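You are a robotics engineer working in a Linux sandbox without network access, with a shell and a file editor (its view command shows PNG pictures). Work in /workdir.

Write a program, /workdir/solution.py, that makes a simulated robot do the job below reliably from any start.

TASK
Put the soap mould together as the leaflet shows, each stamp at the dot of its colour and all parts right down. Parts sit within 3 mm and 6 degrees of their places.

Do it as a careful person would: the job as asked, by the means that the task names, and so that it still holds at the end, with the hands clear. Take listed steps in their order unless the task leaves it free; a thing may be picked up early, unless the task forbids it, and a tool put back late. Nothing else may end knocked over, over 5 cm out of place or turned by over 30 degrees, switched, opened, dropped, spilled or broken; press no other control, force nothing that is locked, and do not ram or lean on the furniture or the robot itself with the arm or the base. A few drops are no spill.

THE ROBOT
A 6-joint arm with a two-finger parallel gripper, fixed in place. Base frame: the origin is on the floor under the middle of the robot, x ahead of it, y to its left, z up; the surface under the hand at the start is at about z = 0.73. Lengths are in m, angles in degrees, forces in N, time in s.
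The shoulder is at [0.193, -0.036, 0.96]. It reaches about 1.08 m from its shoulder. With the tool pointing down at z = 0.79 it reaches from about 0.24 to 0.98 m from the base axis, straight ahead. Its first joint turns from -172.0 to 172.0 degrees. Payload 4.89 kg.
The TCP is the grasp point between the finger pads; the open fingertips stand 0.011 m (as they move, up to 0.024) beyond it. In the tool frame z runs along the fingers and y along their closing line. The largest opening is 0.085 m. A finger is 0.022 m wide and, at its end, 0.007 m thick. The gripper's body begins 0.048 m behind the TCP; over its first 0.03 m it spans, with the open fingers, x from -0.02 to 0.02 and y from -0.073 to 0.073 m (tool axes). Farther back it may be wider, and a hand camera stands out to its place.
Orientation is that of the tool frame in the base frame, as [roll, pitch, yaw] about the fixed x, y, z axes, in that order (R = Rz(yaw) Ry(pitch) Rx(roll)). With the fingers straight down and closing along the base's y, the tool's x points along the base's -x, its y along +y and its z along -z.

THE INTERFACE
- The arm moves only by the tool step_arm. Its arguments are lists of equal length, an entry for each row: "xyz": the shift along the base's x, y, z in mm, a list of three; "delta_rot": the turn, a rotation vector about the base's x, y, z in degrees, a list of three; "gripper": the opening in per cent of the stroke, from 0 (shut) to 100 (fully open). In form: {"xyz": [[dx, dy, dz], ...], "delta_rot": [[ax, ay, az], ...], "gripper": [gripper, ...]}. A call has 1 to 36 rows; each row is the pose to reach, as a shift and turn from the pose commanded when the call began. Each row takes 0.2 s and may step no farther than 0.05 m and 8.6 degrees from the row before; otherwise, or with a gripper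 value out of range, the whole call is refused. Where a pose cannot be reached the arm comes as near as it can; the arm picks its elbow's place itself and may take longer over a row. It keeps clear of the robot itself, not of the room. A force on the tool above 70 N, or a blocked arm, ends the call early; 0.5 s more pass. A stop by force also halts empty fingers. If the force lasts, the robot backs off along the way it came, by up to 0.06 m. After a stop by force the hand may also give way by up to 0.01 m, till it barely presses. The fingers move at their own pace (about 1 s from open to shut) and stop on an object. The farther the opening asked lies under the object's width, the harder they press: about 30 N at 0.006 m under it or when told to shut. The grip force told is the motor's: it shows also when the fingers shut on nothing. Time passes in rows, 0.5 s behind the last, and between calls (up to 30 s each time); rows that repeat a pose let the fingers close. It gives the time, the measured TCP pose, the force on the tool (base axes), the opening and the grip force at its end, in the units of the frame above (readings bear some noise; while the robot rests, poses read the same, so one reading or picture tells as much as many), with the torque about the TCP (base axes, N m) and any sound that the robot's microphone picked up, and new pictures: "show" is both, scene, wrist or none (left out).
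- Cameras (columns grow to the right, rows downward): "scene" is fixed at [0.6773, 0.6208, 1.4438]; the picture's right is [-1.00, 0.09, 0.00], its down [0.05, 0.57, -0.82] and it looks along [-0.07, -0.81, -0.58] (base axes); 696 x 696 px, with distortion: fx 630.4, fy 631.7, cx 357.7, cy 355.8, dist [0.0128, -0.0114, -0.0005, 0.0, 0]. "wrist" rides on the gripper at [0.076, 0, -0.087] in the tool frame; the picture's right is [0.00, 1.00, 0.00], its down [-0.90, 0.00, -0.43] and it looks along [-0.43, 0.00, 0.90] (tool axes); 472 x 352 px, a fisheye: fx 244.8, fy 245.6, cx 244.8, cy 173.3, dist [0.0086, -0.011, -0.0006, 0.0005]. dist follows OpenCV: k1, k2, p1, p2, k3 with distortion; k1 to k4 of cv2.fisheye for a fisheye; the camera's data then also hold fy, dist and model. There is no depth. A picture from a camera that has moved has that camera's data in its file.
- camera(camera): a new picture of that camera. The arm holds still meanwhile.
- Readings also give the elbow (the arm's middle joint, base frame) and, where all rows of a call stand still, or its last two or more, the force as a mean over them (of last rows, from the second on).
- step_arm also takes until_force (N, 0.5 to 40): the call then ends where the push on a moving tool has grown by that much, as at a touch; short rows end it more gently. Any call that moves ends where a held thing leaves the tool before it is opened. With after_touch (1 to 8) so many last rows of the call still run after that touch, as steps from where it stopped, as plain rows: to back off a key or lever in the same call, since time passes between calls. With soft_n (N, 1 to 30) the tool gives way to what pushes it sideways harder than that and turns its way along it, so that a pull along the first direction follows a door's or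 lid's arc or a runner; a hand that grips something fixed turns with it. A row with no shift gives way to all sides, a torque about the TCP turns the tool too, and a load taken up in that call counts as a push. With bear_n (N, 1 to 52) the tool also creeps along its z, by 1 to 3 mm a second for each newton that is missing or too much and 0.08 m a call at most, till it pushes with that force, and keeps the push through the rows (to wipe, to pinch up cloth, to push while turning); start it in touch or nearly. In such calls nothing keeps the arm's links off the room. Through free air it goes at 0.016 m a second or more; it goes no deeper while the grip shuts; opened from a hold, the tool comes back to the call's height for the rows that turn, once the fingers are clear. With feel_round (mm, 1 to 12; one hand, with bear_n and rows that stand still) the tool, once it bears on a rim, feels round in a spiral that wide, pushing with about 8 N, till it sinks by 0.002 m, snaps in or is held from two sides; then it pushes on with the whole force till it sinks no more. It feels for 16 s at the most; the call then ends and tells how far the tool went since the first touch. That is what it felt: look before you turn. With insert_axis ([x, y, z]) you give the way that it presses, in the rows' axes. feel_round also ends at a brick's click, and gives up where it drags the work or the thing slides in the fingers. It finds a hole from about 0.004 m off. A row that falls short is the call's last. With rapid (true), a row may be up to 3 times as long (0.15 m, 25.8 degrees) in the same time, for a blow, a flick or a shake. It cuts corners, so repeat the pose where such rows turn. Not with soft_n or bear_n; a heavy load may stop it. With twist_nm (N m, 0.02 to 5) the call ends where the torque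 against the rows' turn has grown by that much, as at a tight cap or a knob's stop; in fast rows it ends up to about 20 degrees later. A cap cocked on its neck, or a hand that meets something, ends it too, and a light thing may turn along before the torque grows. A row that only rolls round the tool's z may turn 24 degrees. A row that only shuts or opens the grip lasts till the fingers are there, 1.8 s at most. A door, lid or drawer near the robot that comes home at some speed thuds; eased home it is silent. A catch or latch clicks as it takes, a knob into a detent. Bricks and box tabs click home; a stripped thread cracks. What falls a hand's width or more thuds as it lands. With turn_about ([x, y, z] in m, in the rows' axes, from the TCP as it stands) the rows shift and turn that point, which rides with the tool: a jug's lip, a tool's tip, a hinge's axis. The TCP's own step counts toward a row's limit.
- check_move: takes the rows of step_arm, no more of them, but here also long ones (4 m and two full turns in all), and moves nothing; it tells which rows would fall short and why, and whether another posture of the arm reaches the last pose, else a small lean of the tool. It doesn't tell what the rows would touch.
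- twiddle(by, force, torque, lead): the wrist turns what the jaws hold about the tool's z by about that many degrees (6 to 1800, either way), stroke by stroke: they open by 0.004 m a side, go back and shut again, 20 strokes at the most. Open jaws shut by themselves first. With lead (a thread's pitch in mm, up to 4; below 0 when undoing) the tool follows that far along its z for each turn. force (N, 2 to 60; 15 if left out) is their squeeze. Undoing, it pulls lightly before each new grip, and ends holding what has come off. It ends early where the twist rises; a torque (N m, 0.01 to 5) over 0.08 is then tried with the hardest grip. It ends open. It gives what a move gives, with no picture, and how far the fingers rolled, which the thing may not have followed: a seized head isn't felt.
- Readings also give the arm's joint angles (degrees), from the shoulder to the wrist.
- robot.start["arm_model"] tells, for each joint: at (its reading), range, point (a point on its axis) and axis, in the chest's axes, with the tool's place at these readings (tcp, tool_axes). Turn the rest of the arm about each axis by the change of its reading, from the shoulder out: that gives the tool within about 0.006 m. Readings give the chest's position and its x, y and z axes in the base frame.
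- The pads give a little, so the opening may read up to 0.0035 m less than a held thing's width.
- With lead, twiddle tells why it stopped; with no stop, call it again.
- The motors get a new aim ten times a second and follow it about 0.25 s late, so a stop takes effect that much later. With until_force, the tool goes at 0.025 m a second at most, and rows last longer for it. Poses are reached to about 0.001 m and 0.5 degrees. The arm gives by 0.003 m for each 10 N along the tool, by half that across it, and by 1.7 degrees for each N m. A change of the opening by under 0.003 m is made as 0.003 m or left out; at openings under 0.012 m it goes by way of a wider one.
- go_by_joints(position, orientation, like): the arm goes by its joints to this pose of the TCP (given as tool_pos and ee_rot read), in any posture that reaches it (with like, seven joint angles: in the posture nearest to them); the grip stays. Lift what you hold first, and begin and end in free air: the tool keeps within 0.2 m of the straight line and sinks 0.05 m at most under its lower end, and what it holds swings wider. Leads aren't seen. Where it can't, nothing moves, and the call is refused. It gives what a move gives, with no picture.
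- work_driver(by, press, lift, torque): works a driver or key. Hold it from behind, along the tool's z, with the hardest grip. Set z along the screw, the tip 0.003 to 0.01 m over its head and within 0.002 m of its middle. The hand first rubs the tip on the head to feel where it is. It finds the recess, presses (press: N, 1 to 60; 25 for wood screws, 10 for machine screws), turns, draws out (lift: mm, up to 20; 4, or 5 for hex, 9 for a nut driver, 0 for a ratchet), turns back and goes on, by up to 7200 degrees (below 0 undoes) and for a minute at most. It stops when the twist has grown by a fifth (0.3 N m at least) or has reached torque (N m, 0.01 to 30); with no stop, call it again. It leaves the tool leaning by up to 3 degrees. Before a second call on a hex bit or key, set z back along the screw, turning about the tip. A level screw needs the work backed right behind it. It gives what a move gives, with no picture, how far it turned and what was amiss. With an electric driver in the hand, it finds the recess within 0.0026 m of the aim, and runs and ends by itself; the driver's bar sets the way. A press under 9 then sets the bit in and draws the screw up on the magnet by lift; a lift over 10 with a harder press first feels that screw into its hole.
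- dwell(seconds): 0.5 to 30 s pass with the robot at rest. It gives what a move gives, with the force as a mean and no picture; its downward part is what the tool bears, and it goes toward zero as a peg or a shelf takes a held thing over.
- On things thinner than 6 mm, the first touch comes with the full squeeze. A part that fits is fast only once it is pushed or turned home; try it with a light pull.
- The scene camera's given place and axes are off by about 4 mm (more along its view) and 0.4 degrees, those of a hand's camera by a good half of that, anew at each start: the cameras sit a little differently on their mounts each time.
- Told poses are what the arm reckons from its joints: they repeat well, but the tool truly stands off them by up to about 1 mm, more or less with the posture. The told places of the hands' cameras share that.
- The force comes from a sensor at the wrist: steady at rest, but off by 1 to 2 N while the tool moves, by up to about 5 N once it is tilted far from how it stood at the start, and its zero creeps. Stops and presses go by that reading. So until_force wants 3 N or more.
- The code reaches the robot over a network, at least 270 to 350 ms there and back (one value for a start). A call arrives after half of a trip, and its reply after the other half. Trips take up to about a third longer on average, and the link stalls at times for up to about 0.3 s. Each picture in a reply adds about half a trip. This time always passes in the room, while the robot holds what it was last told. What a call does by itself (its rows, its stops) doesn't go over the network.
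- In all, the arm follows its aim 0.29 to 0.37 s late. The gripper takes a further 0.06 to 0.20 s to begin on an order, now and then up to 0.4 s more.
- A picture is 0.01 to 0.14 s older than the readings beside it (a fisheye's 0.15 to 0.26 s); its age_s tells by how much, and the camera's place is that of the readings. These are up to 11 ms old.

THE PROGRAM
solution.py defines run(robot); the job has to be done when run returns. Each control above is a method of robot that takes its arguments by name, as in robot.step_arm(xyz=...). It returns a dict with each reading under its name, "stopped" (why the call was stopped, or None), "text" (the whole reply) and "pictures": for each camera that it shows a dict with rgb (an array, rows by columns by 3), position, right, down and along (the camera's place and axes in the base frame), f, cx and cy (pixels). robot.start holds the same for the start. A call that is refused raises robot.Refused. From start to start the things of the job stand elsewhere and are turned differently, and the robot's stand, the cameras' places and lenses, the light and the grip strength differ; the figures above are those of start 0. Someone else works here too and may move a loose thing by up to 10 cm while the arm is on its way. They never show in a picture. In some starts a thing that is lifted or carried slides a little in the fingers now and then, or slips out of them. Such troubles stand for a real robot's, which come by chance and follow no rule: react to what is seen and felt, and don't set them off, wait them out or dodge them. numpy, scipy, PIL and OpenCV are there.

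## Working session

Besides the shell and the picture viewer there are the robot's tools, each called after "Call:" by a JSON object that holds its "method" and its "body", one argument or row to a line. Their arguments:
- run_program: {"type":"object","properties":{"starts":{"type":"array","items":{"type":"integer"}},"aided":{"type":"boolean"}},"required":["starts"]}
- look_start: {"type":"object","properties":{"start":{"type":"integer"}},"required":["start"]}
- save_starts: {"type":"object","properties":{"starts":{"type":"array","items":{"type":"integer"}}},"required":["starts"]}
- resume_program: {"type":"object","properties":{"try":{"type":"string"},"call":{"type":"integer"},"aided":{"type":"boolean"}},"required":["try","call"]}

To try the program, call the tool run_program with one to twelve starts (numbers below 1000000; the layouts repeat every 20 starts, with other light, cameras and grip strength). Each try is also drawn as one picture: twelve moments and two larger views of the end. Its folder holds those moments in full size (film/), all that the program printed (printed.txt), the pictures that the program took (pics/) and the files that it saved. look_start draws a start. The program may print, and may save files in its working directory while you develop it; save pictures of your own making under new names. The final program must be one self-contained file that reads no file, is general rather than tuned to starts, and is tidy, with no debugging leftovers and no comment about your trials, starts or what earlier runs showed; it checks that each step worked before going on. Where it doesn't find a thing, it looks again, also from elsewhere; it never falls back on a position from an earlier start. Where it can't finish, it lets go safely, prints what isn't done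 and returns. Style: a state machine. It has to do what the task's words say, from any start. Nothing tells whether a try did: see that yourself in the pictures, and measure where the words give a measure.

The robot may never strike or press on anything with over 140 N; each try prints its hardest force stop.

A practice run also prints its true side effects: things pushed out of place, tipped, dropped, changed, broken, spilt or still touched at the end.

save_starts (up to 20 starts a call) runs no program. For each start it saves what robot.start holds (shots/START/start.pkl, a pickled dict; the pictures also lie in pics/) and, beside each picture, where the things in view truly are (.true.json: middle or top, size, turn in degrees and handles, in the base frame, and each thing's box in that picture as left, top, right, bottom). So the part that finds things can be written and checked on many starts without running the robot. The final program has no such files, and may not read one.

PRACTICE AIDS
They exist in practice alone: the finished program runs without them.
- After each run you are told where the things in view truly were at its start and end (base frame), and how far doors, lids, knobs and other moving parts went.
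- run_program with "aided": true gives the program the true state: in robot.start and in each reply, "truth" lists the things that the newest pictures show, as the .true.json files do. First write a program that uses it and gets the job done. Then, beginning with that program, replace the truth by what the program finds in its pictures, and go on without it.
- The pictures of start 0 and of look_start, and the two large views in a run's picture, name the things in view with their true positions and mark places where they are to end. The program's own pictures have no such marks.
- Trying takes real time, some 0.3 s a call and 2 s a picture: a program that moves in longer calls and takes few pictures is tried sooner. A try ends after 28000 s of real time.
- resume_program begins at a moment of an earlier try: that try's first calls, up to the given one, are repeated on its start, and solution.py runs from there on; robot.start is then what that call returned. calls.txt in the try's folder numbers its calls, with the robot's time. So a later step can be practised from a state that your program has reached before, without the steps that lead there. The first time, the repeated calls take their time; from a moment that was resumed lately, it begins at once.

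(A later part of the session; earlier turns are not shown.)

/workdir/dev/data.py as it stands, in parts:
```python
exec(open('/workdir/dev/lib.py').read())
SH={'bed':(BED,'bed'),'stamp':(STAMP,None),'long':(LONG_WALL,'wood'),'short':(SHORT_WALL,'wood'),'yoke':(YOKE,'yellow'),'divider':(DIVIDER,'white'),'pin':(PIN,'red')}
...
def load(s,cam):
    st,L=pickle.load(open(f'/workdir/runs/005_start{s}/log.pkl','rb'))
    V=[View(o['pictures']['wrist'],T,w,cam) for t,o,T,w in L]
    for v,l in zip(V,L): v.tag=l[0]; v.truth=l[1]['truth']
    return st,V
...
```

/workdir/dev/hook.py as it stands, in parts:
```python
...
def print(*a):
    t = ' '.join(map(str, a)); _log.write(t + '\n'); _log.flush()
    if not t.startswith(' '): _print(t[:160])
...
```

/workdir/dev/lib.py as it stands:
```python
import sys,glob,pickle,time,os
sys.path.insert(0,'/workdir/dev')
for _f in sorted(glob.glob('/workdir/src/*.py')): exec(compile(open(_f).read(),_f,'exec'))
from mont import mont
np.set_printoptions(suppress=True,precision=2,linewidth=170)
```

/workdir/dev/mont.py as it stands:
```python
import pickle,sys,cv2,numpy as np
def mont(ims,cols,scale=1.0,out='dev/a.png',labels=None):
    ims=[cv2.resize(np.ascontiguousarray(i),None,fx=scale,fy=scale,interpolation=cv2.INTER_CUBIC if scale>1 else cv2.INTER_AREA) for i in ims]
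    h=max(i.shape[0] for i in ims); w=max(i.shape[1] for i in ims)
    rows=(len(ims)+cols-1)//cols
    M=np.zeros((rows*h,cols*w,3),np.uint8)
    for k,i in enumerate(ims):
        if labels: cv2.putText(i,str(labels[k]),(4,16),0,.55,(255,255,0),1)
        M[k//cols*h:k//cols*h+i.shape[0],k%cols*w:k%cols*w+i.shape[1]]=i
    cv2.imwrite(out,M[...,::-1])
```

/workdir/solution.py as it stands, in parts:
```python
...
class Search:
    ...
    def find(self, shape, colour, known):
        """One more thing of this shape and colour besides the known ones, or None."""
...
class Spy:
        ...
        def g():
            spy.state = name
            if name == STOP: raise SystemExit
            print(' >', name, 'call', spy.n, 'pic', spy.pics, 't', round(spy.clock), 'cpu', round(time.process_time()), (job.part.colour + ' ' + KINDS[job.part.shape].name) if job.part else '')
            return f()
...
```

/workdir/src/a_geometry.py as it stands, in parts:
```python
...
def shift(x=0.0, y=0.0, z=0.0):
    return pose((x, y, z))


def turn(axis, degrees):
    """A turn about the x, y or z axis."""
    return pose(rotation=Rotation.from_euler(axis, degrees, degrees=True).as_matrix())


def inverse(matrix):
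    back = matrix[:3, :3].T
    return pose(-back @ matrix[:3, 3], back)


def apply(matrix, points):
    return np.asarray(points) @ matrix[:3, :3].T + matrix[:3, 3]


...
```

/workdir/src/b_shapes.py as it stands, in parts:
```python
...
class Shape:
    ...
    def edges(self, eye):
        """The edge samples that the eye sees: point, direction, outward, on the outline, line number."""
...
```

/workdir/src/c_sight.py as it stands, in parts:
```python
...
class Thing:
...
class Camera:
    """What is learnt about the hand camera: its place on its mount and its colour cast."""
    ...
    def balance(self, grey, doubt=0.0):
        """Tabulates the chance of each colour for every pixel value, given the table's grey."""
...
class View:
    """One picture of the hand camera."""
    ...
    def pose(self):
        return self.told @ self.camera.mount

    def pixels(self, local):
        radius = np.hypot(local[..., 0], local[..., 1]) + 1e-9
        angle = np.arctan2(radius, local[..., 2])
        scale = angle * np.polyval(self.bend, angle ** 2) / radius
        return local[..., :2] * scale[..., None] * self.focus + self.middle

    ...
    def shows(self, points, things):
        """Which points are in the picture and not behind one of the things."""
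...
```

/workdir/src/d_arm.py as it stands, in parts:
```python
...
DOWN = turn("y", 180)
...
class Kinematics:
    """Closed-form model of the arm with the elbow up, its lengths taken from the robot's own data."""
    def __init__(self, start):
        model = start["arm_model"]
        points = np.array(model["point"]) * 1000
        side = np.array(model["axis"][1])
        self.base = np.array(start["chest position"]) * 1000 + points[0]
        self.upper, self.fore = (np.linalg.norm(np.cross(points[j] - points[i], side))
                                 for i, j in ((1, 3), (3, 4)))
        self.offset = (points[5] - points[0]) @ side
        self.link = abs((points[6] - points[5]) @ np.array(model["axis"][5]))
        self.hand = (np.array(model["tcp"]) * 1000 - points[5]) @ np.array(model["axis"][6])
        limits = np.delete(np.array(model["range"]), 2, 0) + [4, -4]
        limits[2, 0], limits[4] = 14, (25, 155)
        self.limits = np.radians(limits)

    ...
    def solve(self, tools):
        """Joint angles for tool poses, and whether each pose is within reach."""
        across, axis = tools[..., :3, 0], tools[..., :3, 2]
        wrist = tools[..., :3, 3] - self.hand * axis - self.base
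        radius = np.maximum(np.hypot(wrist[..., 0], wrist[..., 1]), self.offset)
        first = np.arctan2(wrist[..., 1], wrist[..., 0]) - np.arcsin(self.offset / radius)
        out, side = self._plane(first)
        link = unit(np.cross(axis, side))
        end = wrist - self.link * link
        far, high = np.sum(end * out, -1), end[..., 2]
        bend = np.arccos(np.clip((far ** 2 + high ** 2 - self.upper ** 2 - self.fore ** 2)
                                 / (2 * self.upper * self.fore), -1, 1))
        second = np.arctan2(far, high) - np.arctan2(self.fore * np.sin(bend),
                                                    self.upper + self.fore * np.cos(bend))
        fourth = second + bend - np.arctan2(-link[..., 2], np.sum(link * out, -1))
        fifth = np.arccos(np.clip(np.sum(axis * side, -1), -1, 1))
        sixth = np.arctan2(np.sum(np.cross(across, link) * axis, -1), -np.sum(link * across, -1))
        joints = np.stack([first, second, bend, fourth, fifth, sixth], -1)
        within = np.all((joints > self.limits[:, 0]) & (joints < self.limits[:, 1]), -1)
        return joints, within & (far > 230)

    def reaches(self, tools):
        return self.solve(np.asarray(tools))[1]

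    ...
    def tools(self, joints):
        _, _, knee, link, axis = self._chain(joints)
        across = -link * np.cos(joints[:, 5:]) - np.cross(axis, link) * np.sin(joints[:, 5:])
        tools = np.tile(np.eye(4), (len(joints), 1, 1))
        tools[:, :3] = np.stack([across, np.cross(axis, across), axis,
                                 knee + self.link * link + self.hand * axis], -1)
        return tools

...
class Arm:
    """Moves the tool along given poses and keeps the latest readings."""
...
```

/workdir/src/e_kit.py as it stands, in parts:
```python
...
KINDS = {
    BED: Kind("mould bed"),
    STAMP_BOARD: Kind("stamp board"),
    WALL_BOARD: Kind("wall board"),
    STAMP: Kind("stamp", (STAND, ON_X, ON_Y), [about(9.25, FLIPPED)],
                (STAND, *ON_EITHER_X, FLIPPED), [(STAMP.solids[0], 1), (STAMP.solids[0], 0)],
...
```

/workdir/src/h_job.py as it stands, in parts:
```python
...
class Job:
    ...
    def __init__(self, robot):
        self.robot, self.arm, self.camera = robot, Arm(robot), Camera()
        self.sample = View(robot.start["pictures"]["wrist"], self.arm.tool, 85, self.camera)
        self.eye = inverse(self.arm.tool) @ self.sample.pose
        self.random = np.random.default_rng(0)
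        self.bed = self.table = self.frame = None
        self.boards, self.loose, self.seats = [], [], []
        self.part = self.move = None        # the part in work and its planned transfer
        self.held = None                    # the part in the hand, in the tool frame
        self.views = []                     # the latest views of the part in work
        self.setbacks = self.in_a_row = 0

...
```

```bash
cd /workdir && cat runs/008_start0/log.txt; cat runs/008_start1/log.txt | head -50; cat runs/008_start0/calls.txt | cut -c1-200 | head -70
```

```text
 > find_bed call 0 pic 0 t 0 cpu 1 
   bed 0.8826817191719243 [ 528.92 -329.51  730.  ] 47.99999999999999
 > calibrate call 2 pic 1 t 3 cpu 1 
   cal [np.float64(0.67), np.float64(0.59), np.float64(0.6)] 0.9971513185877451 ['purple', 'green', 'yellow', 'pink'] [ 0.06  0.54  0.64 -0.01  0.    0.  ] [102. 105. 109.]
 > survey call 8 pic 4 t 20 cpu 2 
survey: stopped on the way (None)
 > recover call 31 pic 15 t 62 cpu 3 
 > survey call 31 pic 15 t 62 cpu 3 
survey: stopped on the way (None)
 > recover call 34 pic 16 t 66 cpu 3 
 > survey call 34 pic 16 t 66 cpu 3 
   bed 0.64 2879.0 [ 0.28  0.53  0.    0.   -0.   -0.01]
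    long wall wood 7555 0.63 credit 0.7 fresh 0.74 [746.69 -67.09 763.98] [0. 0. 1.] 5
    long wall wood 7555 0.6 credit 0.7 fresh 0.74 [746.69 -67.09 763.98] [0. 0. 1.] 5
    long wall wood 2983 0.44 credit 0.67 fresh 0.38 [860.1   -7.47 760.47] [-0.06  0.07  1.  ] 5
    long wall wood 2983 0.36 credit 0.26 fresh 0.39 [864.57  -7.13 748.26] [-0.06 -0.71  0.71] 5
    stamp purple 627 0.8 credit 0.61 fresh 0.93 [ 203.87 -550.03  747.72] [0.01 0.   1.  ] 5
    stamp purple 627 0.82 credit 0.61 fresh 0.92 [ 203.91 -549.99  747.7 ] [0.01 0.01 1.  ] 5
    stamp purple 627 0.63 credit 0.36 fresh 0.8 [ 215.   -534.95  756.71] [ 0.04 -0.65  0.76] 5
    stamp green 573 0.83 credit 0.76 fresh 0.96 [ 285.71 -340.23  746.04] [ 0.19 -0.43  0.88] 4
    stamp green 573 0.81 credit 0.76 fresh 0.96 [ 285.72 -340.23  746.04] [-0.19  0.43  0.88] 4
    stamp green 573 0.72 credit 0.46 fresh 0.98 [ 286.86 -337.53  748.06] [0.65 0.73 0.21] 4
    stamp yellow 660 0.81 credit 0.78 fresh 0.99 [ 295.45 -458.5   749.82] [0.04 0.04 1.  ] 5
    stamp yellow 660 0.78 credit 0.78 fresh 0.99 [ 295.44 -458.49  749.84] [-0.03 -0.04  1.  ] 5
    stamp yellow 660 0.73 credit 0.36 fresh 0.68 [ 303.27 -459.6   752.46] [ 0.24 -0.02  0.97] 5
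    stamp pink 756 0.78 credit 0.66 fresh 0.9 [ 148.06 -457.32  753.4 ] [-0.21  0.04  0.98] 4
    stamp pink 756 0.78 credit 0.66 fresh 0.9 [ 148.07 -457.31  753.44] [-0.21  0.05  0.98] 4
    stamp pink 756 0.77 credit 0.41 fresh 0.9 [ 144.68 -452.87  752.92] [-0.23 -0.25  0.94] 4
    short wall wood 441 0.65 credit 0.7 fresh 0.7 [ 675.71 -116.69  761.75] [0.01 0.02 1.  ] 5
    short wall wood 441 0.66 credit 0.7 fresh 0.7 [ 675.71 -116.69  761.75] [-0.01 -0.02  1.  ] 5
    short wall wood 441 0.52 credit 0.7 fresh 0.7 [ 675.65 -116.78  761.76] [0.01 0.02 1.  ] 5
    short wall wood 398 0.47 credit 0.64 fresh 0.45 [ 732.13 -342.37  750.39] [ 0.03 -0.    1.  ] 5
    short wall wood 398 0.46 credit 0.64 fresh 0.45 [ 732.12 -342.37  750.4 ] [-0.03  0.    1.  ] 5
    yoke yellow 324 0.73 credit 0.48 fresh 0.79 [ 506.7  -147.45  745.34] [-0.01  0.    1.  ] 5
    yoke yellow 324 0.74 credit 0.48 fresh 0.79 [ 506.7  -147.46  745.33] [ 0.01 -0.    1.  ] 5
    yoke yellow 324 0.66 credit 0.29 fresh 0.62 [ 504.69 -149.91  767.29] [ 0.19 -0.01 -0.98] 5
    yoke yellow 448 0.56 credit 0.39 fresh 0.57 [ 822.83 -218.33  752.44] [-0.01  0.14  0.99] 5
    yoke yellow 448 0.5 credit 0.39 fresh 0.57 [ 822.82 -218.32  752.45] [ 0.01 -0.14  0.99] 5
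    yoke yellow 448 0.52 credit 0.21 fresh 0.43 [ 812.7  -218.9   769.96] [ 0.83 -0.12 -0.54] 5
    yoke yellow 92 0.28 credit 0.19 fresh 0.14 [ 531.21 -860.8   823.26] [-0.25  0.97 -0.05] 2
    yoke yellow 92 0.25 credit 0.09 fresh -0.0 [ 559.34 -868.26  827.94] [ 0.09  0.09 -0.99] 2
    yoke yellow 59 0.13 credit 0.02 fresh 0.08 [718.07 -28.44 746.71] [-0.76 -0.07 -0.65] 5
    yoke yellow 59 0.17 credit 0.04 fresh 0.05 [707.33 -25.22 751.86] [-0.07  0.16 -0.99] 5
end calls 58 pics 28 t 105 cpu 15 loose 17
 > find_bed call 0 pic 0 t 0 cpu 1 
   bed 0.720625062861554 [ 694.38 -359.21  730.  ] 41.99999999999999
 > calibrate call 2 pic 1 t 3 cpu 1 
   cal [np.float64(0.72), np.float64(0.59), np.float64(0.71)] 0.9980863367781604 ['purple', 'green', 'yellow', 'pink'] [ 0.29  0.54  0.16 -0.   -0.   -0.  ] [116. 114. 115.]
 > survey call 8 pic 4 t 24 cpu 2 
   bed 0.63 2962.0 [-0.24  0.19 -0.   -0.    0.   -0.11]
    long wall wood 5490 0.66 credit 0.76 fresh 0.78 [914.72 -89.31 763.26] [-0. -0.  1.] 5
    long wall wood 5490 0.58 credit 0.8 fresh 0.79 [914.25 -88.6  763.15] [-0.   -0.01  1.  ] 5
    long wall wood 2602 0.34 credit 0.67 fresh 0.32 [1045.3   -68.41  752.16] [-0.  0.  1.] 5
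    long wall wood 2602 0.36 credit 0.36 fresh 0.27 [1037.46  -72.16  772.35] [-0.03  0.83  0.55] 5
    stamp purple 496 0.81 credit 0.71 fresh 0.92 [ 408.22 -558.01  748.56] [-0.   -0.01  1.  ] 5
    stamp purple 496 0.77 credit 0.71 fresh 0.92 [ 408.22 -558.01  748.56] [0.   0.01 1.  ] 5
    stamp purple 496 0.69 credit 0.39 fresh 0.75 [ 407.43 -549.43  755.79] [ 0.05 -0.22  0.97] 5
    stamp green 484 0.82 credit 0.78 fresh 0.9 [ 436.31 -446.79  748.73] [ 0.03 -0.01  1.  ] 5
    stamp green 484 0.79 credit 0.78 fresh 0.9 [ 436.31 -446.79  748.74] [-0.03  0.01  1.  ] 5
    stamp green 484 0.77 credit 0.78 fresh 0.9 [ 436.31 -446.79  748.73] [-0.03  0.01  1.  ] 5
    stamp yellow 658 0.8 credit 0.74 fresh 0.99 [ 523.31 -471.03  748.71] [0.01 0.   1.  ] 5
    stamp yellow 658 0.8 credit 0.74 fresh 0.99 [ 523.31 -471.04  748.71] [-0.01  0.    1.  ] 5
    stamp yellow 658 0.71 credit 0.35 fresh 0.77 [ 530.76 -466.35  743.96] [0.05 0.21 0.98] 5
    stamp pink 390 0.73 credit 0.6 fresh 0.89 [ 372.29 -409.31  737.32] [-0.02 -0.03  1.  ] 5
    stamp pink 390 0.71 credit 0.26 fresh 0.68 [ 379.24 -400.49  752.56] [-0.91 -0.36  0.2 ] 5
    stamp pink 390 0.67 credit 0.33 fresh 0.82 [ 366.52 -409.96  739.92] [0.32 0.47 0.82] 5
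    short wall wood 538 0.64 credit 0.7 fresh 0.71 [ 806.25 -156.45  761.04] [-0.01 -0.    1.  ] 5
    short wall wood 538 0.64 credit 0.71 fresh 0.71 [ 806.25 -156.45  761.06] [0.01 0.   1.  ] 5
    short wall wood 538 0.53 credit 0.33 fresh 0.32 [ 799.26 -165.08  748.83] [-0.02  1.   -0.04] 5
    short wall wood 398 0.55 credit 0.62 fresh 0.48 [ 967.16 -299.17  750.  ] [0.01 0.01 1.  ] 5
    short wall wood 398 0.49 credit 0.62 fresh 0.48 [ 967.16 -299.17  750.  ] [0.01 0.01 1.  ] 5
    short wall wood 398 0.48 credit 0.2 fresh 0.27 [ 978.6  -295.97  762.61] [-0.03 -1.    0.03] 5
    yoke yellow 402 0.81 credit 0.53 fresh 0.88 [ 866.96 -226.4   752.  ] [-0.06  0.12  0.99] 5
    yoke yellow 402 0.81 credit 0.52 fresh 0.88 [ 866.98 -226.37  752.01] [-0.06  0.12  0.99] 5
    yoke yellow 402 0.65 credit 0.34 fresh 0.69 [ 865.04 -225.52  773.99] [-0.14  0.12 -0.98] 5
    yoke yellow 278 0.69 credit 0.43 fresh 0.72 [ 692.36 -175.66  745.95] [0.02 0.   1.  ] 5
    yoke yellow 278 0.58 credit 0.43 fresh 0.72 [ 692.35 -175.66  745.95] [0.02 0.   1.  ] 5
    yoke yellow 278 0.56 credit 0.26 fresh 0.5 [ 696.23 -176.12  767.9 ] [ 0.07 -0.   -1.  ] 5
    yoke yellow 283 0.23 credit 0.14 fresh -0.08 [914.04 -99.03 733.14] [-0.78 -0.   -0.63] 5
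    yoke yellow 283 0.17 credit 0.07 fresh 0.06 [916.67 -86.02 744.3 ] [ 0.31 -0.08 -0.95] 5
    yoke yellow 202 0.32 credit 0.11 fresh 0.04 [ 680.43 -885.38  811.84] [-0.92  0.4  -0.05] 2
    yoke yellow 202 0.34 credit 0.09 fresh -0.06 [ 689.39 -897.13  809.89] [-0.64  0.4  -0.66] 2
    yoke yellow 202 0.28 credit 0.32 fresh 0.25 [ 702.94 -906.94  856.01] [-0.04  1.    0.03] 2
    yoke yellow 202 0.35 credit 0.08 fresh 0.1 [ 694.99 -872.18  823.68] [-0.21  0.47 -0.86] 2
end calls 32 pics 16 t 70 cpu 16 loose 17
1 3.2 s step_arm
2 3.6 s camera
3 10.0 s step_arm
4 10.3 s camera
5 14.7 s step_arm
6 15.1 s camera
7 19.7 s step_arm
8 20.1 s camera
9 28.0 s step_arm
10 28.4 s camera
11 31.1 s step_arm
12 31.4 s camera
13 34.0 s step_arm
14 34.4 s camera
15 37.4 s step_arm
16 37.8 s camera
17 40.0 s step_arm
18 40.3 s camera
19 43.7 s step_arm
20 44.1 s camera
21 47.3 s step_arm
22 47.7 s camera
23 49.9 s step_arm
24 50.2 s camera
25 52.6 s step_arm
26 53.0 s camera
27 55.8 s step_arm
28 56.1 s camera
29 58.9 s step_arm
30 59.3 s camera
31 61.9 s step_arm
32 64.1 s step_arm
33 64.5 s camera
34 66.1 s step_arm
35 69.6 s step_arm
36 69.9 s camera
37 72.9 s step_arm
38 73.3 s camera
39 75.5 s step_arm
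40 75.9 s camera
41 79.5 s step_arm
42 79.8 s camera
43 82.5 s step_arm
44 82.8 s camera
45 86.0 s step_arm
46 86.4 s camera
47 89.2 s step_arm
48 89.5 s camera
49 92.5 s step_arm
50 92.9 s camera
51 95.5 s step_arm
52 95.9 s camera
53 98.9 s step_arm
54 99.2 s camera
55 101.9 s step_arm
56 102.2 s camera
57 105.4 s step_arm
58 105.8 s camera
```

```bash
cd /workdir && cat > dev/logs.py <<'E'
exec(open('/workdir/dev/lib.py').read())
BYNAME={k.name:s for s,k in KINDS.items()}
def read(run):
    f=open(glob.glob(f'/workdir/runs/{run}*/log.pkl')[0] if not os.path.exists(f'/workdir/runs/{run}/log.pkl') else f'/workdir/runs/{run}/log.pkl','rb'); L=[]
    while True:
        try: L.append(pickle.load(f))
        except Exception: break
    return L   # L[0]=start, L[n]=call n
def things_of(snap): return [Thing(BYNAME[n],c,P.copy()) for n,c,P,_ in snap['things']]
def camera_of(snap):
    c=Camera(); c.mount=snap['mount']; c.balance(snap['grey']); return c
def view_of(L,n,cam=None):
    name,k,o,snap=L[n]; p=dict(o['pictures']['wrist']); p['rgb']=cv2.imdecode(p['rgb'],1)
    return View(p,snap['tool'],snap['opening'],cam or camera_of(snap))
def pics(L,a=1,b=None): return [n for n in range(a,b or len(L)) if L[n][0]=='camera']
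def draw(things,v,sc=2,im=None,col=(0,255,255)):
    if im is None: im=cv2.resize(v.rgb,None,fx=sc,fy=sc,interpolation=cv2.INTER_CUBIC)
    for t in things:
        e=t.shape.edges(apply(inverse(t.pose),v.pose[:3,3])); P=apply(t.pose,e[0])
        if not len(P): continue
        P=P[v.shows(apply(t.pose,e[0]+.3*e[2]),[o for o in things if o is not t])]
        for p in v.pixels(apply(inverse(v.pose),P)):
            q=np.round((p+.5)*sc-.5).astype(int); im[q[1],q[0]]=col
    return im
def scene(L,n):
    snap=L[n][3]; T=things_of(snap)
    if snap.get('held') is not None:
        for t,r in zip(T,snap['things']):
            if r[3]: t.pose=snap['tool']@snap['held']
    return T
def show(L,ns,cols=2,sc=1.5,over=True,nxt=1,crop=None):
    ims=[]
    for n in ns:
        v=view_of(L,n); m=min(n+nxt,len(L)-2); T=things_of(L[m][3]); snap=L[m][3]
        if snap.get('held') is not None:
            for t,r in zip(T,snap['things']):
                if r[3]: t.pose=L[n][3]['tool']@snap['held']
        im=draw(T if over else [],v,sc)
        if crop: im=im[int(crop[1]*sc):int(crop[3]*sc),int(crop[0]*sc):int(crop[2]*sc)]
        ims.append(np.ascontiguousarray(im))
    mont(ims,cols,labels=ns)
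E
python3 - <<'E'
exec(open('dev/logs.py').read())
L=read('008_start0'); m=Kinematics(L[0])
print(np.degrees(m.limits).T, L[0]['arm_model']['range'])
for n in (29,31,32,34,35):
    name,k,o,s=L[n]; print(n,o['text'][:700]); print(s['tool'][:3,3],k['xyz'][-1],k['delta_rot'][-1],len(k['xyz']))
    T=[pose(s['tool'][:3,3]+d,Rotation.from_rotvec(r,degrees=True).as_matrix()@s['tool'][:3,:3]) for d,r in zip(k['xyz'],k['delta_rot'])]
    print(np.degrees(m.solve(np.array(T))[0]).round()[[0,-1]])
E
```

```text
[[-166.  -91.   14.  -62.   25. -171.]
 [ 166.  108.  160.  269.  155.  171.]] [[-170.0, 170.0], [-95.0, 112.0], [0.0, 0.0], [2.0, 164.0], [-66.0, 273.0], [-170.0, 170.0], [-175.0, 175.0]]
29 clock: 58.9
tool_pos: [0.2281, -0.6871, 0.9688]
ee_rot: [-180.0, 0.1, 89.9]
ft_force: [-0.1, -0.2, -0.1]
moment: [0.03, -0.02, -0.01]
opening: 0.0851
gripper_force: 0.1
joint angles: [-87.2, 31.0, 0.0, 75.8, 106.9, 90.0, 2.9]
elbow: [0.078, -0.2179, 1.324]
joints allow a turn about the tool's z of: [170.0, -170.0]
chest position: [-0.0001, -0.0002, 0.9601]
chest axes: [[1.0, 0.0, 0.0], [0.0, 1.0, 0.0], [0.0, 0.0, 1.0]]
[ 230.1 -471.9  962.4] [-1.722517235590459, -215.5420257313648, 6.858766782625366] [8.544648234312338e-16, 13.999999999999998, 6.8913171676226334e-15] 7
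[[-92.   7. 111. 117.  78.  -2.]
 [-87.  31.  75. 106.  90.   3.]]
31 clock: 61.9
tool_pos: [0.0323, -0.6246, 0.9297]
ee_rot: [166.5, -18.2, 62.7]
ft_force: [-0.4, 0.0, -0.3]
moment: [-0.01, -0.07, 0.0]
opening: 0.0851
gripper_force: 0.0
joint angles: [-111.0, 28.4, 0.0, 84.4, 96.2, 74.6, 6.2]
elbow: [-0.0059, -0.191, 1.334]
out of reach, approached as far as the arm can: row 7 (row 7: the arm would meet the robot's body; short by 0.012 m and 2.0 degrees)
joints allow a turn about the tool's z of: [160.0, -180.0]
chest position: [-0.0001, -0.0002, 0.9601]
chest axes: [[1.0, -0.0001, 0.0], [0.0001, 1.0, 0.0], [0.0, 0.0, 1.0]]
[ 228.1 -687.1  968.8] [-323.72308899539485, 144.43353907343317, -74.26491212585222] [21.95303075018117, -38.023764639435704, -57.18960034418375] 13
[[ -91.   31.   77.  105.   88.    3.]
 [-133.   28.   95.   91.   61.    9.]]
32 clock: 64.1
tool_pos: [-0.0065, -0.7583, 0.9004]
ee_rot: [141.9, -19.6, 66.9]
ft_force: [-0.6, -0.3, -1.7]
moment: [0.0, -0.2, 0.03]
opening: 0.0851
gripper_force: 0.1
joint angles: [-116.5, 48.2, 0.0, 60.5, 86.7, 53.1, -4.0]
elbow: [-0.0751, -0.2871, 1.243]
joints allow a turn about the tool's z of: [180.0, -170.0]
chest position: [-0.0002, -0.0002, 0.9601]
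chest axes: [[1.0, -0.0001, 0.0], [0.0001, 1.0, 0.0], [0.0, 0.0, 1.0]]
[  32.3 -624.6  929.7] [-39.04822157174422, -133.94294935714163, -29.366944742583883] [-8.667397698737377, -21.47285410359175, -3.8855178545424023] 5
[[-112.   32.   80.   94.   70.    4.]
 [-117.   48.   61.   87.   53.   -4.]]
34 clock: 66.1
tool_pos: [-0.0016, -0.7244, 0.9114]
ee_rot: [145.9, -14.4, 68.1]
ft_force: [-0.5, -0.7, -1.3]
moment: [0.03, -0.17, 0.05]
opening: 0.0851
gripper_force: 0.1
joint angles: [-116.3, 40.8, 0.0, 71.1, 94.7, 57.1, -5.0]
elbow: [-0.057, -0.252, 1.2809]
out of reach, approached as far as the arm can: row 2 (row 2: the arm would meet the robot's body; short by 0.03 m and 5.0 degrees)
joints allow a turn about the tool's z of: [180.0, -170.0]
chest position: [-0.0001, -0.0002, 0.9601]
chest axes: [[1.0, 0.0, 0.0], [0.0, 1.0, 0.0], [0.0, 0.0, 1.0]]
[  -6.5 -758.3  900.4] [39.83409242441259, 247.187668810405, 64.3018481198053] [-15.955780645471632, 33.07991978683302, 10.073603307980427] 8
[[-116.   42.   70.   93.   57.   -5.]
 [-115.    2.  118.  124.   77.   -9.]]
35 clock: 69.6
tool_pos: [0.3033, -0.7539, 0.968]
ee_rot: [179.8, -0.1, 89.7]
ft_force: [-0.6, -0.5, 0.3]
moment: [0.08, -0.1, 0.01]
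opening: 0.0851
gripper_force: 0.0
joint angles: [-81.9, 43.6, 0.0, 54.8, 98.3, 89.8, 8.4]
elbow: [0.1079, -0.2891, 1.2681]
joints allow a turn about the tool's z of: [160.0, -180.0]
chest position: [-0.0, -0.0002, 0.9601]
chest axes: [[1.0, 0.0002, 0.0], [-0.0002, 1.0, 0.0], [0.0, 0.0, 1.0]]
[  -1.6 -724.4  911.4] [304.6860563848187, -29.325346350185328, 57.35669597640333] [-7.3351776519074745, 36.25534821019341, 25.42576625411819] 11
[[-113.   41.   69.   95.   60.   -4.]
 [ -82.   44.   55.   98.   90.    8.]]
```

View /workdir/runs/008_start0/film.png

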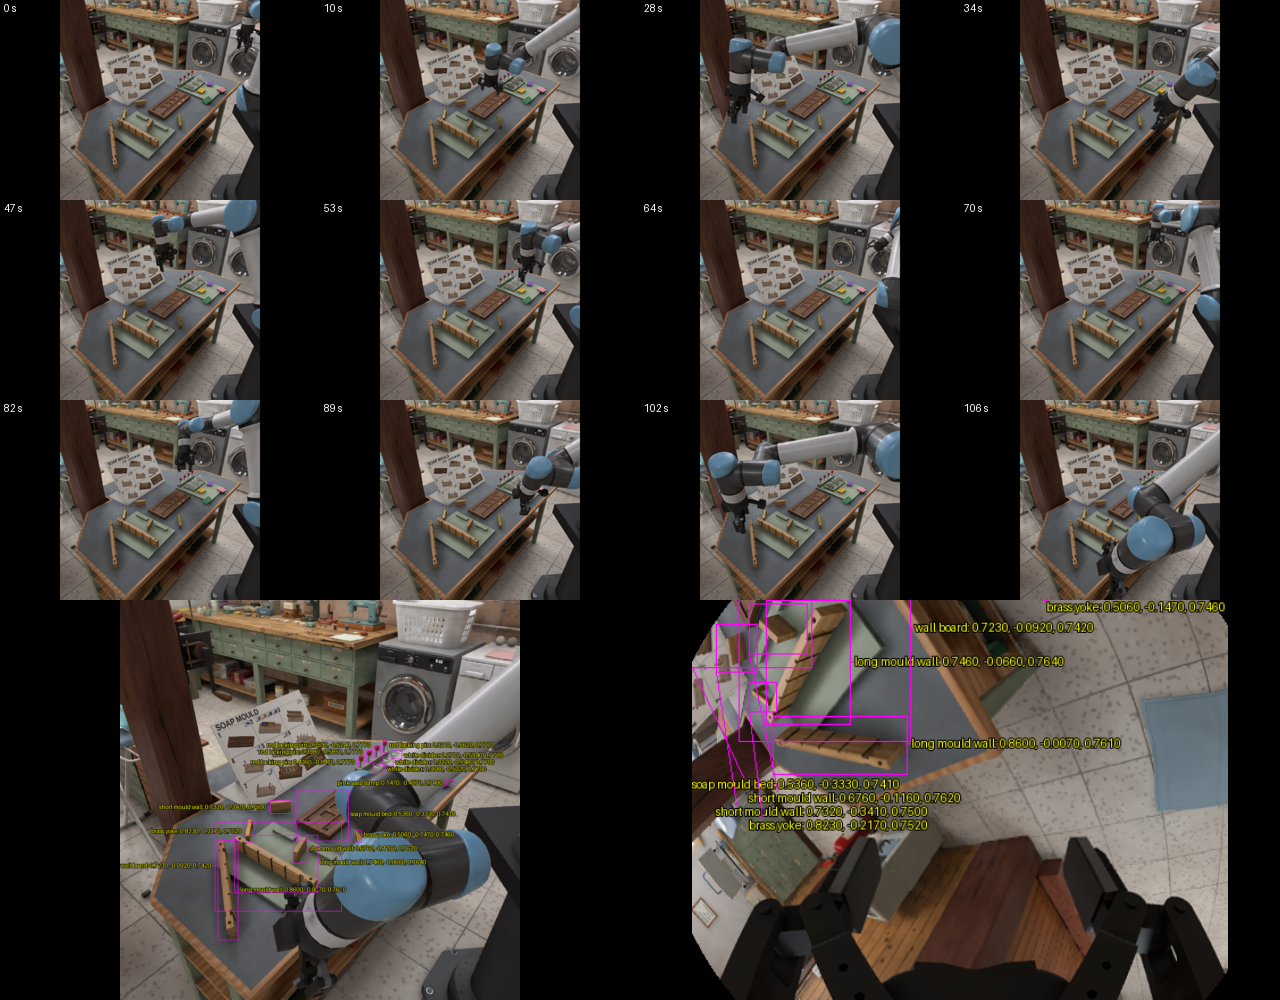

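```bash
cd /workdir && cat src/a_geometry.py src/b_shapes.py src/c_sight.py src/d_arm.py > solution.py && cat >> solution.py <<'E'
def run(robot):
    arm=Arm(robot); m=arm.model; f=open('probe.txt','w')
    def ask(path):
        path=np.array(path); turns=Rotation.from_matrix(path[:,:3,:3]@arm.aim[:3,:3].T)
        try: o=robot.check_move(xyz=(path[:,:3,3]-arm.aim[:3,3]).tolist(),delta_rot=turns.as_rotvec(degrees=True).tolist(),gripper=[100]*len(path)); return o['text']
        except robot.Refused as e: return 'REF '+str(e)
    for z in (760,900,1050):
        for r in (350,450,550,650,750,850):
            bs=list(range(-70,-141,-5))
            path=[shift(60)@turn('z',b)@shift(r,0,z)@DOWN@turn('z',90) for b in bs]
            print(z,r,np.degrees(m.solve(np.array(path))[0])[0].round(),ask(path),file=f); f.flush()
E
echo
```

```text
(no output)
```

Call:
{"method": "run_program", "body": {
  "starts": [0]
}}

```text
start 0: the program ran to its end; ended at 7 s after 18 calls; force stops 0; side effects: none; picture: runs/009_start0/film.png
truly, at the start (base frame, m): soap mould bed middle [0.536, -0.333, 0.741], turned -133.0 degrees; purple soap stamp middle [0.205, -0.549, 0.749], turned -25.0 degrees; green soap stamp middle [0.285, -0.34, 0.747], turned -65.0 degrees; yellow soap stamp middle [0.296, -0.458, 0.749], turned -45.0 degrees; pink soap stamp middle [0.147, -0.457, 0.749], turned -150.0 degrees; long mould wall middle [0.86, -0.007, 0.761], turned 102.0 degrees; short mould wall middle [0.676, -0.116, 0.762], turned -25.0 degrees; brass yoke middle [0.506, -0.147, 0.746], turned 177.0 degrees; long mould wall middle [0.746, -0.066, 0.764], turned -41.0 degrees; short mould wall middle [0.732, -0.341, 0.75], turned -85.0 degrees; brass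 yoke middle [0.823, -0.217, 0.752], turned 0.0 degrees; white divider middle [0.368, -0.502, 0.77], turned -135.0 degrees; white divider middle [0.322, -0.548, 0.77], turned -135.0 degrees; white divider middle [0.276, -0.594, 0.77], turned -135.0 degrees; red locking pin middle [0.436, -0.547, 0.777], turned -135.0 degrees; red locking pin middle [0.398, -0.585, 0.777], turned -135.0 degrees
truly, at the end (base frame, m): soap mould bed middle [0.536, -0.333, 0.741], turned -133.0 degrees; purple soap stamp middle [0.205, -0.549, 0.749], turned -25.0 degrees; green soap stamp middle [0.285, -0.34, 0.747], turned -65.0 degrees; yellow soap stamp middle [0.296, -0.458, 0.749], turned -45.0 degrees; pink soap stamp middle [0.147, -0.457, 0.749], turned -150.0 degrees; long mould wall middle [0.86, -0.007, 0.761], turned 102.0 degrees; short mould wall middle [0.676, -0.116, 0.762], turned -25.0 degrees; brass yoke middle [0.506, -0.147, 0.746], turned 177.0 degrees; long mould wall middle [0.746, -0.066, 0.764], turned -41.0 degrees; short mould wall middle [0.732, -0.341, 0.75], turned -85.0 degrees; brass yoke middle [0.823, -0.217, 0.752], turned 0.0 degrees; white divider middle [0.368, -0.502, 0.77], turned -135.0 degrees; white divider middle [0.322, -0.548, 0.77], turned -135.0 degrees; white divider middle [0.276, -0.594, 0.77], turned -135.0 degrees; red locking pin middle [0.436, -0.547, 0.777], turned -135.0 degrees; red locking pin middle [0.398, -0.585, 0.777], turned -135.0 degrees
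```

```bash
cd /workdir && cut -c1-420 runs/009_start0/probe.txt | head -60
```

```text
760 350 [-92.  13. 148. 161.  90.  68.] would fall short: row 4, 5, 6, 7, 8, 9, 10, 11, 12, 13, 14, 15 (row 4: the arm would meet the robot's body; short by 0.01 m and 2.0 degrees; no clear posture reaches the last pose from here)
760 450 [-87.  22. 132. 154.  90.  73.] would fall short: row 6, 7, 8, 9, 10, 11, 12, 13, 14, 15 (row 6: the arm would meet the robot's body; short by 0.026 m and 234.0 degrees; no clear posture reaches the last pose from here)
760 550 [-84.  30. 116. 146.  90.  76.] would fall short: row 6, 7, 8, 9, 10, 11, 12, 13, 14, 15 (row 6: joint 6 at its end (1 is at the shoulder); short by 0.016 m and 107.0 degrees; no clear posture reaches the last pose from here)
760 650 [-82.  39.  98. 137.  90.  78.] would fall short: row 6, 7, 8, 9, 10, 11, 12, 13, 14, 15 (row 6: joint 6 at its end (1 is at the shoulder); short by 0.018 m and 104.0 degrees; no clear posture reaches the last pose from here; it does with the tool turned by [30.0, -3.0, 0.0] degrees about the base axes)
760 750 [-80.  50.  77. 127.  90.  80.] would fall short: row 6, 7, 8, 9, 10, 11, 12, 13, 14, 15 (row 6: joint 6 at its end (1 is at the shoulder); short by 0.021 m and 103.0 degrees; no clear posture reaches the last pose from here; it does with the tool turned by [10.0, -11.0, 0.0] degrees about the base axes)
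760 850 [-79.  63.  50. 113.  90.  81.] would fall short: row 6, 7, 8, 9, 10, 11, 12, 13, 14, 15 (row 6: joint 6 at its end (1 is at the shoulder); short by 0.023 m and 102.0 degrees; another posture of the arm reaches the last pose)
900 350 [-92. -13. 139. 126.  90.  68.] would fall short: row 5, 6, 7, 8, 9, 10, 11, 12, 13, 14, 15 (row 5: the arm would meet the robot's body; short by 0.032 m and 5.0 degrees; no clear posture reaches the last pose from here; it does with the tool turned by [10.0, -11.0, 0.0] degrees about the base axes)
900 450 [-87.   3. 125. 128.  90.  73.] would fall short: row 6, 7, 8, 9, 10, 11, 12, 13, 14, 15 (row 6: joint 6 at its end (1 is at the shoulder); short by 0.013 m and 110.0 degrees; another posture of the arm reaches the last pose)
900 550 [-84.  16. 110. 125.  90.  76.] would fall short: row 6, 7, 8, 9, 10, 11, 12, 13, 14, 15 (row 6: joint 6 at its end (1 is at the shoulder); short by 0.016 m and 107.0 degrees; no clear posture reaches the last pose from here; it does with the tool turned by [-15.0, 1.0, 0.0] degrees about the base axes)
900 650 [-82.  27.  92. 120.  90.  78.] would fall short: row 6, 7, 8, 9, 10, 11, 12, 13, 14, 15 (row 6: joint 6 at its end (1 is at the shoulder); short by 0.018 m and 104.0 degrees; no clear posture reaches the last pose from here)
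900 750 [-80.  40.  72. 111.  90.  80.] would fall short: row 6, 7, 8, 9, 10, 11, 12, 13, 14, 15 (row 6: joint 6 at its end (1 is at the shoulder); short by 0.021 m and 103.0 degrees; no clear posture reaches the last pose from here; it does with the tool turned by [10.0, -11.0, 0.0] degrees about the base axes)
900 850 [-79.  56.  43.  98.  90.  81.] would fall short: row 6, 7, 8, 9, 10, 11, 12, 13, 14, 15 (row 6: joint 6 at its end (1 is at the shoulder); short by 0.023 m and 102.0 degrees; another posture of the arm reaches the last pose)
1050 350 [-92. -23. 122.  99.  90.  68.] would fall short: row 5, 6, 7, 8, 9, 10, 11, 12, 13, 14, 15 (row 5: the arm would meet the robot's body; short by 0.029 m and 5.0 degrees; no clear posture reaches the last pose from here; it does with the tool turned by [10.0, -11.0, 0.0] degrees about the base axes)
1050 450 [-87.  -7. 110. 103.  90.  73.] would fall short: row 6, 7, 8, 9, 10, 11, 12, 13, 14, 15 (row 6: joint 6 at its end (1 is at the shoulder); short by 0.013 m and 110.0 degrees; another posture of the arm reaches the last pose)
1050 550 [-84.   7.  96. 103.  90.  76.] would fall short: row 6, 7, 8, 9, 10, 11, 12, 13, 14, 15 (row 6: joint 6 at its end (1 is at the shoulder); short by 0.016 m and 107.0 degrees; another posture of the arm reaches the last pose)
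1050 650 [-82.  21.  79. 100.  90.  78.] would fall short: row 6, 7, 8, 9, 10, 11, 12, 13, 14, 15 (row 6: joint 6 at its end (1 is at the shoulder); short by 0.018 m and 104.0 degrees; another posture of the arm reaches the last pose)
1050 750 [-80.  35.  57.  92.  90.  80.] would fall short: row 6, 7, 8, 9, 10, 11, 12, 13, 14, 15 (row 6: joint 6 at its end (1 is at the shoulder); short by 0.021 m and 103.0 degrees; no clear posture reaches the last pose from here)
1050 850 [-79.  59.  15.  73.  90.  81.] would fall short: row 6, 7, 8, 9, 10, 11, 12, 13, 14, 15 (row 6: joint 6 at its end (1 is at the shoulder); short by 0.023 m and 102.0 degrees; another posture of the arm reaches the last pose)
```

```bash
cd /workdir && cat src/a_geometry.py src/b_shapes.py src/c_sight.py src/d_arm.py > solution.py && cat >> solution.py <<'E'
import re
def run(robot):
    arm=Arm(robot); m=arm.model; f=open('probe.txt','w')
    def ask(path):
        path=np.array(path); turns=Rotation.from_matrix(path[:,:3,:3]@arm.aim[:3,:3].T)
        try: o=robot.check_move(xyz=(path[:,:3,3]-arm.aim[:3,3]).tolist(),delta_rot=turns.as_rotvec(degrees=True).tolist(),gripper=[100]*len(path)); return o['text']
        except robot.Refused as e: return 'REF '+str(e)
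    for q2 in (-20,-10,0,10,20,30,40,50,60):
        for q3 in (60,100,130):
            if q2+q3>165 or q2+q3<70: continue
            qs=[-60]+list(range(-92,-141,-2))
            J=np.radians([[q1,q2,q3,q2+q3,90,-90] for q1 in qs]); T=m.tools(J)
            t=ask(T); g=re.search(r'row (\d+)',t)
            print(q2,q3,T[0,2,3].round(),qs[int(g[1])-1] if g else None,t[t.find('('):][:90],file=f); f.flush()
    for q2 in (0,30):
        qs=list(range(-60,100,5)); J=np.radians([[q1,q2,100,q2+100,90,-90] for q1 in qs]); T=m.tools(J); t=ask(T); g=re.search(r'row (\d+)',t)
        print('pos',q2,qs[int(g[1])-1] if g else None,t[t.find('('):][:90],file=f); f.flush()
    for z in (760,850,1000):
      for b in (-70,-30,0):
        rs=list(range(560,150,-15)); T=np.array([shift(60)@turn('z',b)@shift(r,0,z)@DOWN@turn('z',-60) for r in rs]); t=ask(T); g=re.search(r'row (\d+)',t)
        print('in',z,b,np.degrees(m.solve(T)[0])[0].round(),rs[int(g[1])-1] if g else None,[r for r,k in zip(rs,m.reaches(T)) if k][-1],t[t.find('('):][:90],file=f); f.flush()
E
echo
```

```text
(no output)
```

Call:
{"method": "run_program", "body": {
  "starts": [0]
}}

```text
start 0: the program ran to its end; ended at 12 s after 32 calls; force stops 0; side effects: none; picture: runs/010_start0/film.png
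truly, at the start (base frame, m): soap mould bed middle [0.536, -0.333, 0.741], turned -133.0 degrees; purple soap stamp middle [0.205, -0.549, 0.749], turned -25.0 degrees; green soap stamp middle [0.285, -0.34, 0.747], turned -65.0 degrees; yellow soap stamp middle [0.296, -0.458, 0.749], turned -45.0 degrees; pink soap stamp middle [0.147, -0.457, 0.749], turned -150.0 degrees; long mould wall middle [0.86, -0.007, 0.761], turned 102.0 degrees; short mould wall middle [0.676, -0.116, 0.762], turned -25.0 degrees; brass yoke middle [0.506, -0.147, 0.746], turned 177.0 degrees; long mould wall middle [0.746, -0.066, 0.764], turned -41.0 degrees; short mould wall middle [0.732, -0.341, 0.75], turned -85.0 degrees; brass yoke middle [0.823, -0.217, 0.752], turned 0.0 degrees; white divider middle [0.368, -0.502, 0.77], turned -135.0 degrees; white divider middle [0.322, -0.548, 0.77], turned -135.0 degrees; white divider middle [0.276, -0.594, 0.77], turned -135.0 degrees; red locking pin middle [0.436, -0.547, 0.777], turned -135.0 degrees; red locking pin middle [0.398, -0.585, 0.777], turned -135.0 degrees
truly, at the end (base frame, m): soap mould bed middle [0.536, -0.333, 0.741], turned -133.0 degrees; purple soap stamp middle [0.205, -0.549, 0.749], turned -25.0 degrees; green soap stamp middle [0.285, -0.34, 0.747], turned -65.0 degrees; yellow soap stamp middle [0.296, -0.458, 0.749], turned -45.0 degrees; pink soap stamp middle [0.147, -0.457, 0.749], turned -150.0 degrees; long mould wall middle [0.86, -0.007, 0.761], turned 102.0 degrees; short mould wall middle [0.676, -0.116, 0.762], turned -25.0 degrees; brass yoke middle [0.506, -0.147, 0.746], turned 177.0 degrees; long mould wall middle [0.746, -0.066, 0.764], turned -41.0 degrees; short mould wall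 middle [0.732, -0.341, 0.75], turned -85.0 degrees; brass yoke middle [0.823, -0.217, 0.752], turned 0.0 degrees; white divider middle [0.368, -0.502, 0.77], turned -135.0 degrees; white divider middle [0.322, -0.548, 0.77], turned -135.0 degrees; white divider middle [0.276, -0.594, 0.77], turned -135.0 degrees; red locking pin middle [0.436, -0.547, 0.777], turned -135.0 degrees; red locking pin middle [0.398, -0.585, 0.777], turned -135.0 degrees
```

```bash
cd /workdir && cut -c1-200 runs/010_start0/probe.txt | head -60
```

```text
-20 100 1185.0 -108 (row 10: the arm would meet the robot's body; short by 0.006 m and 1.0 degrees; no clear p
-20 130 983.0 -108 (row 10: the arm would meet the robot's body; short by 0.003 m and 1.0 degrees; no clear p
-10 100 1137.0 -110 (row 11: the arm would meet the robot's body; short by 0.005 m and 1.0 degrees; no clear p
-10 130 941.0 -108 (row 10: the arm would meet the robot's body; short by 0.014 m and 2.0 degrees; no clear p
0 100 1075.0 -116 (row 14: the arm would meet the robot's body; short by 0.012 m and 1.0 degrees; no clear p
0 130 891.0 -110 (row 11: the arm would meet the robot's body; short by 0.007 m and 1.0 degrees; no clear p
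10 60 1271.0 -110 (row 11: the arm would meet the robot's body; short by 0.019 m and 2.0 degrees; no clear p
10 100 1002.0 -116 (row 14: the arm would meet the robot's body; short by 0.016 m and 2.0 degrees; no clear p
10 130 836.0 -116 (row 14: the arm would meet the robot's body; short by 0.011 m and 1.0 degrees; no clear p
20 60 1185.0 -110 (row 11: the arm would meet the robot's body; short by 0.017 m and 2.0 degrees; no clear p
20 100 921.0 -110 (row 11: the arm would meet the robot's body; short by 0.016 m and 2.0 degrees; no clear p
20 130 778.0 -112 (row 12: the arm would meet the robot's body; short by 0.018 m and 2.0 degrees; no clear p
30 60 1086.0 -112 (row 12: the arm would meet the robot's body; short by 0.005 m and 0.0 degrees; no clear p
30 100 834.0 -112 (row 12: the arm would meet the robot's body; short by 0.007 m and 1.0 degrees; no clear p
30 130 718.0 -112 (row 12: the arm would meet the robot's body; short by 0.018 m and 2.0 degrees; no clear p
40 60 976.0 -116 (row 14: the arm would meet the robot's body; short by 0.004 m and 0.0 degrees; no clear p
40 100 743.0 -118 (row 15: the arm would meet the robot's body; short by 0.018 m and 2.0 degrees; no clear p
50 60 857.0 -132 (row 22: the arm would meet the robot's body; short by 0.029 m and 2.0 degrees; another po
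50 100 652.0 None h
60 60 735.0 None h
60 100 562.0 None h
pos 0 90 (row 31: joint 6 at its end (1 is at the shoulder); short by 0.012 m and 94.0 degrees; ano
pos 30 90 (row 31: joint 6 at its end (1 is at the shoulder); short by 0.016 m and 94.0 degrees; ano
in 760 -70 [-84.  31. 114. 145.  90. -74.] 290 365 (row 19: the arm would meet the robot's body; short by 0.015 m and 0.0 degrees; no clear p
in 760 -30 [-44.  31. 114. 145.  90. -74.] 260 365 (row 21: the arm would meet the robot's body; short by 0.016 m and 0.0 degrees; no clear p
in 760 0 [-14.  31. 114. 145.  90. -74.] 260 365 (row 21: the arm would meet the robot's body; short by 0.016 m and 0.0 degrees; no clear p
in 850 -70 [-84.  21. 111. 132.  90. -74.] 215 365 (row 24: the arm would meet the robot's body; short by 0.01 m and 0.0 degrees; no clear po
in 850 -30 [-44.  21. 111. 132.  90. -74.] 215 365 (row 24: the arm would meet the robot's body; short by 0.01 m and 0.0 degrees; no clear po
in 850 0 [-14.  21. 111. 132.  90. -74.] 215 365 (row 24: the arm would meet the robot's body; short by 0.01 m and 0.0 degrees; no clear po
in 1000 -70 [-84.  10. 100. 110.  90. -74.] 185 365 (row 26: the arm would meet the robot's body; short by 0.006 m and 0.0 degrees; no clear p
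in 1000 -30 [-44.  10. 100. 110.  90. -74.] 185 365 (row 26: the arm would meet the robot's body; short by 0.006 m and 0.0 degrees; no clear p
in 1000 0 [-14.  10. 100. 110.  90. -74.] 185 365 (row 26: the arm would meet the robot's body; short by 0.006 m and 0.0 degrees; no clear p
```

```bash
cd /workdir && python3 - <<'E'
p='src/d_arm.py'; s=open(p).read()
s=s.replace("limits[2, 0], limits[4] = 14, (25, 155)","limits[0, 0], limits[2, 0], limits[4] = -106, 14, (25, 155)    # clear of its own body, never stretched out")
s=s.replace("far > 230","far > 200"); open(p,'w').write(s)
E
cat > dev/mklay.py <<'E'
exec(open('/workdir/dev/logs.py').read())
lay=pickle.load(open('/workdir/dev/layouts.pkl','rb')) if os.path.exists('/workdir/dev/layouts.pkl') else {}
for d in sorted(glob.glob('/workdir/runs/%s_start*'%sys.argv[1])):
    L=read(os.path.basename(d)); s=int(d.split('start')[1])%20
    snap=next((r[3] for r in L[1:] if len(r[3]['things'])>=19),None)
    if snap: lay[s]=snap['things']; print(s,len(snap['things']),end='; ')
pickle.dump(lay,open('/workdir/dev/layouts.pkl','wb'))
E
python3 dev/mklay.py 008; echo; time timeout 550 python3 dev/fake.py 0; tail -40 fake/0/log.txt | cut -c1-200
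```

```text
0 20; 1 20; 
end calls 45 pics 20 t 73 cpu 17 loose 17
    stamp pink 670 0.84 credit 0.9 fresh 0.96 [ 148.17 -457.65  752.89] [-0.21  0.04  0.98] 5
    stamp pink 670 0.79 credit 0.43 fresh 0.92 [ 148.49 -457.24  753.36] [-0.22 -0.27  0.94] 5
    short wall wood 358 0.64 credit 0.76 fresh 0.67 [ 675.77 -116.64  761.74] [0.01 0.02 1.  ] 5
    short wall wood 358 0.58 credit 0.76 fresh 0.67 [ 675.77 -116.64  761.74] [-0.01 -0.02  1.  ] 5
    short wall wood 358 0.49 credit 0.22 fresh 0.48 [ 676.55 -114.46  760.72] [-0.02 -0.8   0.61] 5
    short wall wood 454 0.63 credit 0.77 fresh 0.65 [ 732.31 -342.33  750.27] [ 0.02 -0.    1.  ] 5
    short wall wood 454 0.55 credit 0.21 fresh 0.36 [ 733.15 -352.74  742.68] [-0.97  0.02  0.23] 5
    yoke yellow 657 0.82 credit 0.92 fresh 0.96 [ 822.91 -218.3   752.54] [ 0.   -0.14  0.99] 5
    yoke yellow 657 0.84 credit 0.92 fresh 0.96 [ 822.91 -218.3   752.54] [ 0.   -0.14  0.99] 5
    yoke yellow 657 0.82 credit 0.44 fresh 0.77 [ 812.29 -225.17  768.06] [ 0.9  -0.18 -0.4 ] 5
    yoke yellow 418 0.92 credit 0.9 fresh 0.99 [ 506.75 -147.51  745.41] [-0.01 -0.    1.  ] 5
    yoke yellow 418 0.77 credit 0.46 fresh 0.77 [ 506.87 -147.62  767.29] [ 0.03  0.01 -1.  ] 5
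    yoke yellow 418 0.84 credit 0.46 fresh 0.77 [ 506.87 -147.62  767.3 ] [-0.03 -0.01 -1.  ] 5
 > choose call 32 pic 16 t 54 cpu 15 
 > inspect call 32 pic 16 t 54 cpu 16 purple stamp
   inspect stamp 0.91 [ 203.88 -549.98  747.62] [0.01 0.01 1.  ]
 > pick call 36 pic 18 t 60 cpu 17 purple stamp
   grip 42.0 42.01788829262159 0 [0 0 0] [ 0.   -0.    0.01 -0.   -0.    0.  ]
 > lift call 42 pic 19 t 70 cpu 17 purple stamp
 > carry call 44 pic 19 t 73 cpu 17 purple stamp
   held 0.99 [ 0.03 -0.01  0.02  0.   -0.04 -0.03]
           ~~~~~~~~~~~~~~~~~~~~~~~~~~~~~~~~~~~~~~~~~~~~~~~~~~~~~~~^~~~~~~~~~~~~~~~
TypeError: can't multiply sequence by non-int of type 'numpy.bool'

Traceback (most recent call last):
  File "/workdir/dev/hook.py", line 37, in run
    try: job.run()
         ~~~~~~~^^
  File "/workdir/src/h_job.py", line 34, in run
    state = state()
  File "/workdir/dev/hook.py", line 34, in g
    return f()
  File "/workdir/src/h_job.py", line 319, in carry
    self.measure_held(self.look())
    ~~~~~~~~~~~~~~~~~^^^^^^^^^^^^^
  File "/workdir/src/h_job.py", line 168, in measure_held
    starts = [(0, 0, 0)] + [(0, z, pitch) for z in (0, 5) for pitch in (-12, 12)] * (worth < 0.55)
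                           ~~~~~~~~~~~~~~~~~~~~~~~~~~~~~~~~~~~~~~~~~~~~~~~~~~~~~~~^~~~~~~~~~~~~~~~
TypeError: can't multiply sequence by non-int of type 'numpy.bool'
end calls 45 pics 20 t 73 cpu 17 loose 17
real	0m16.198s
user	0m17.175s
sys	0m0.220s
```

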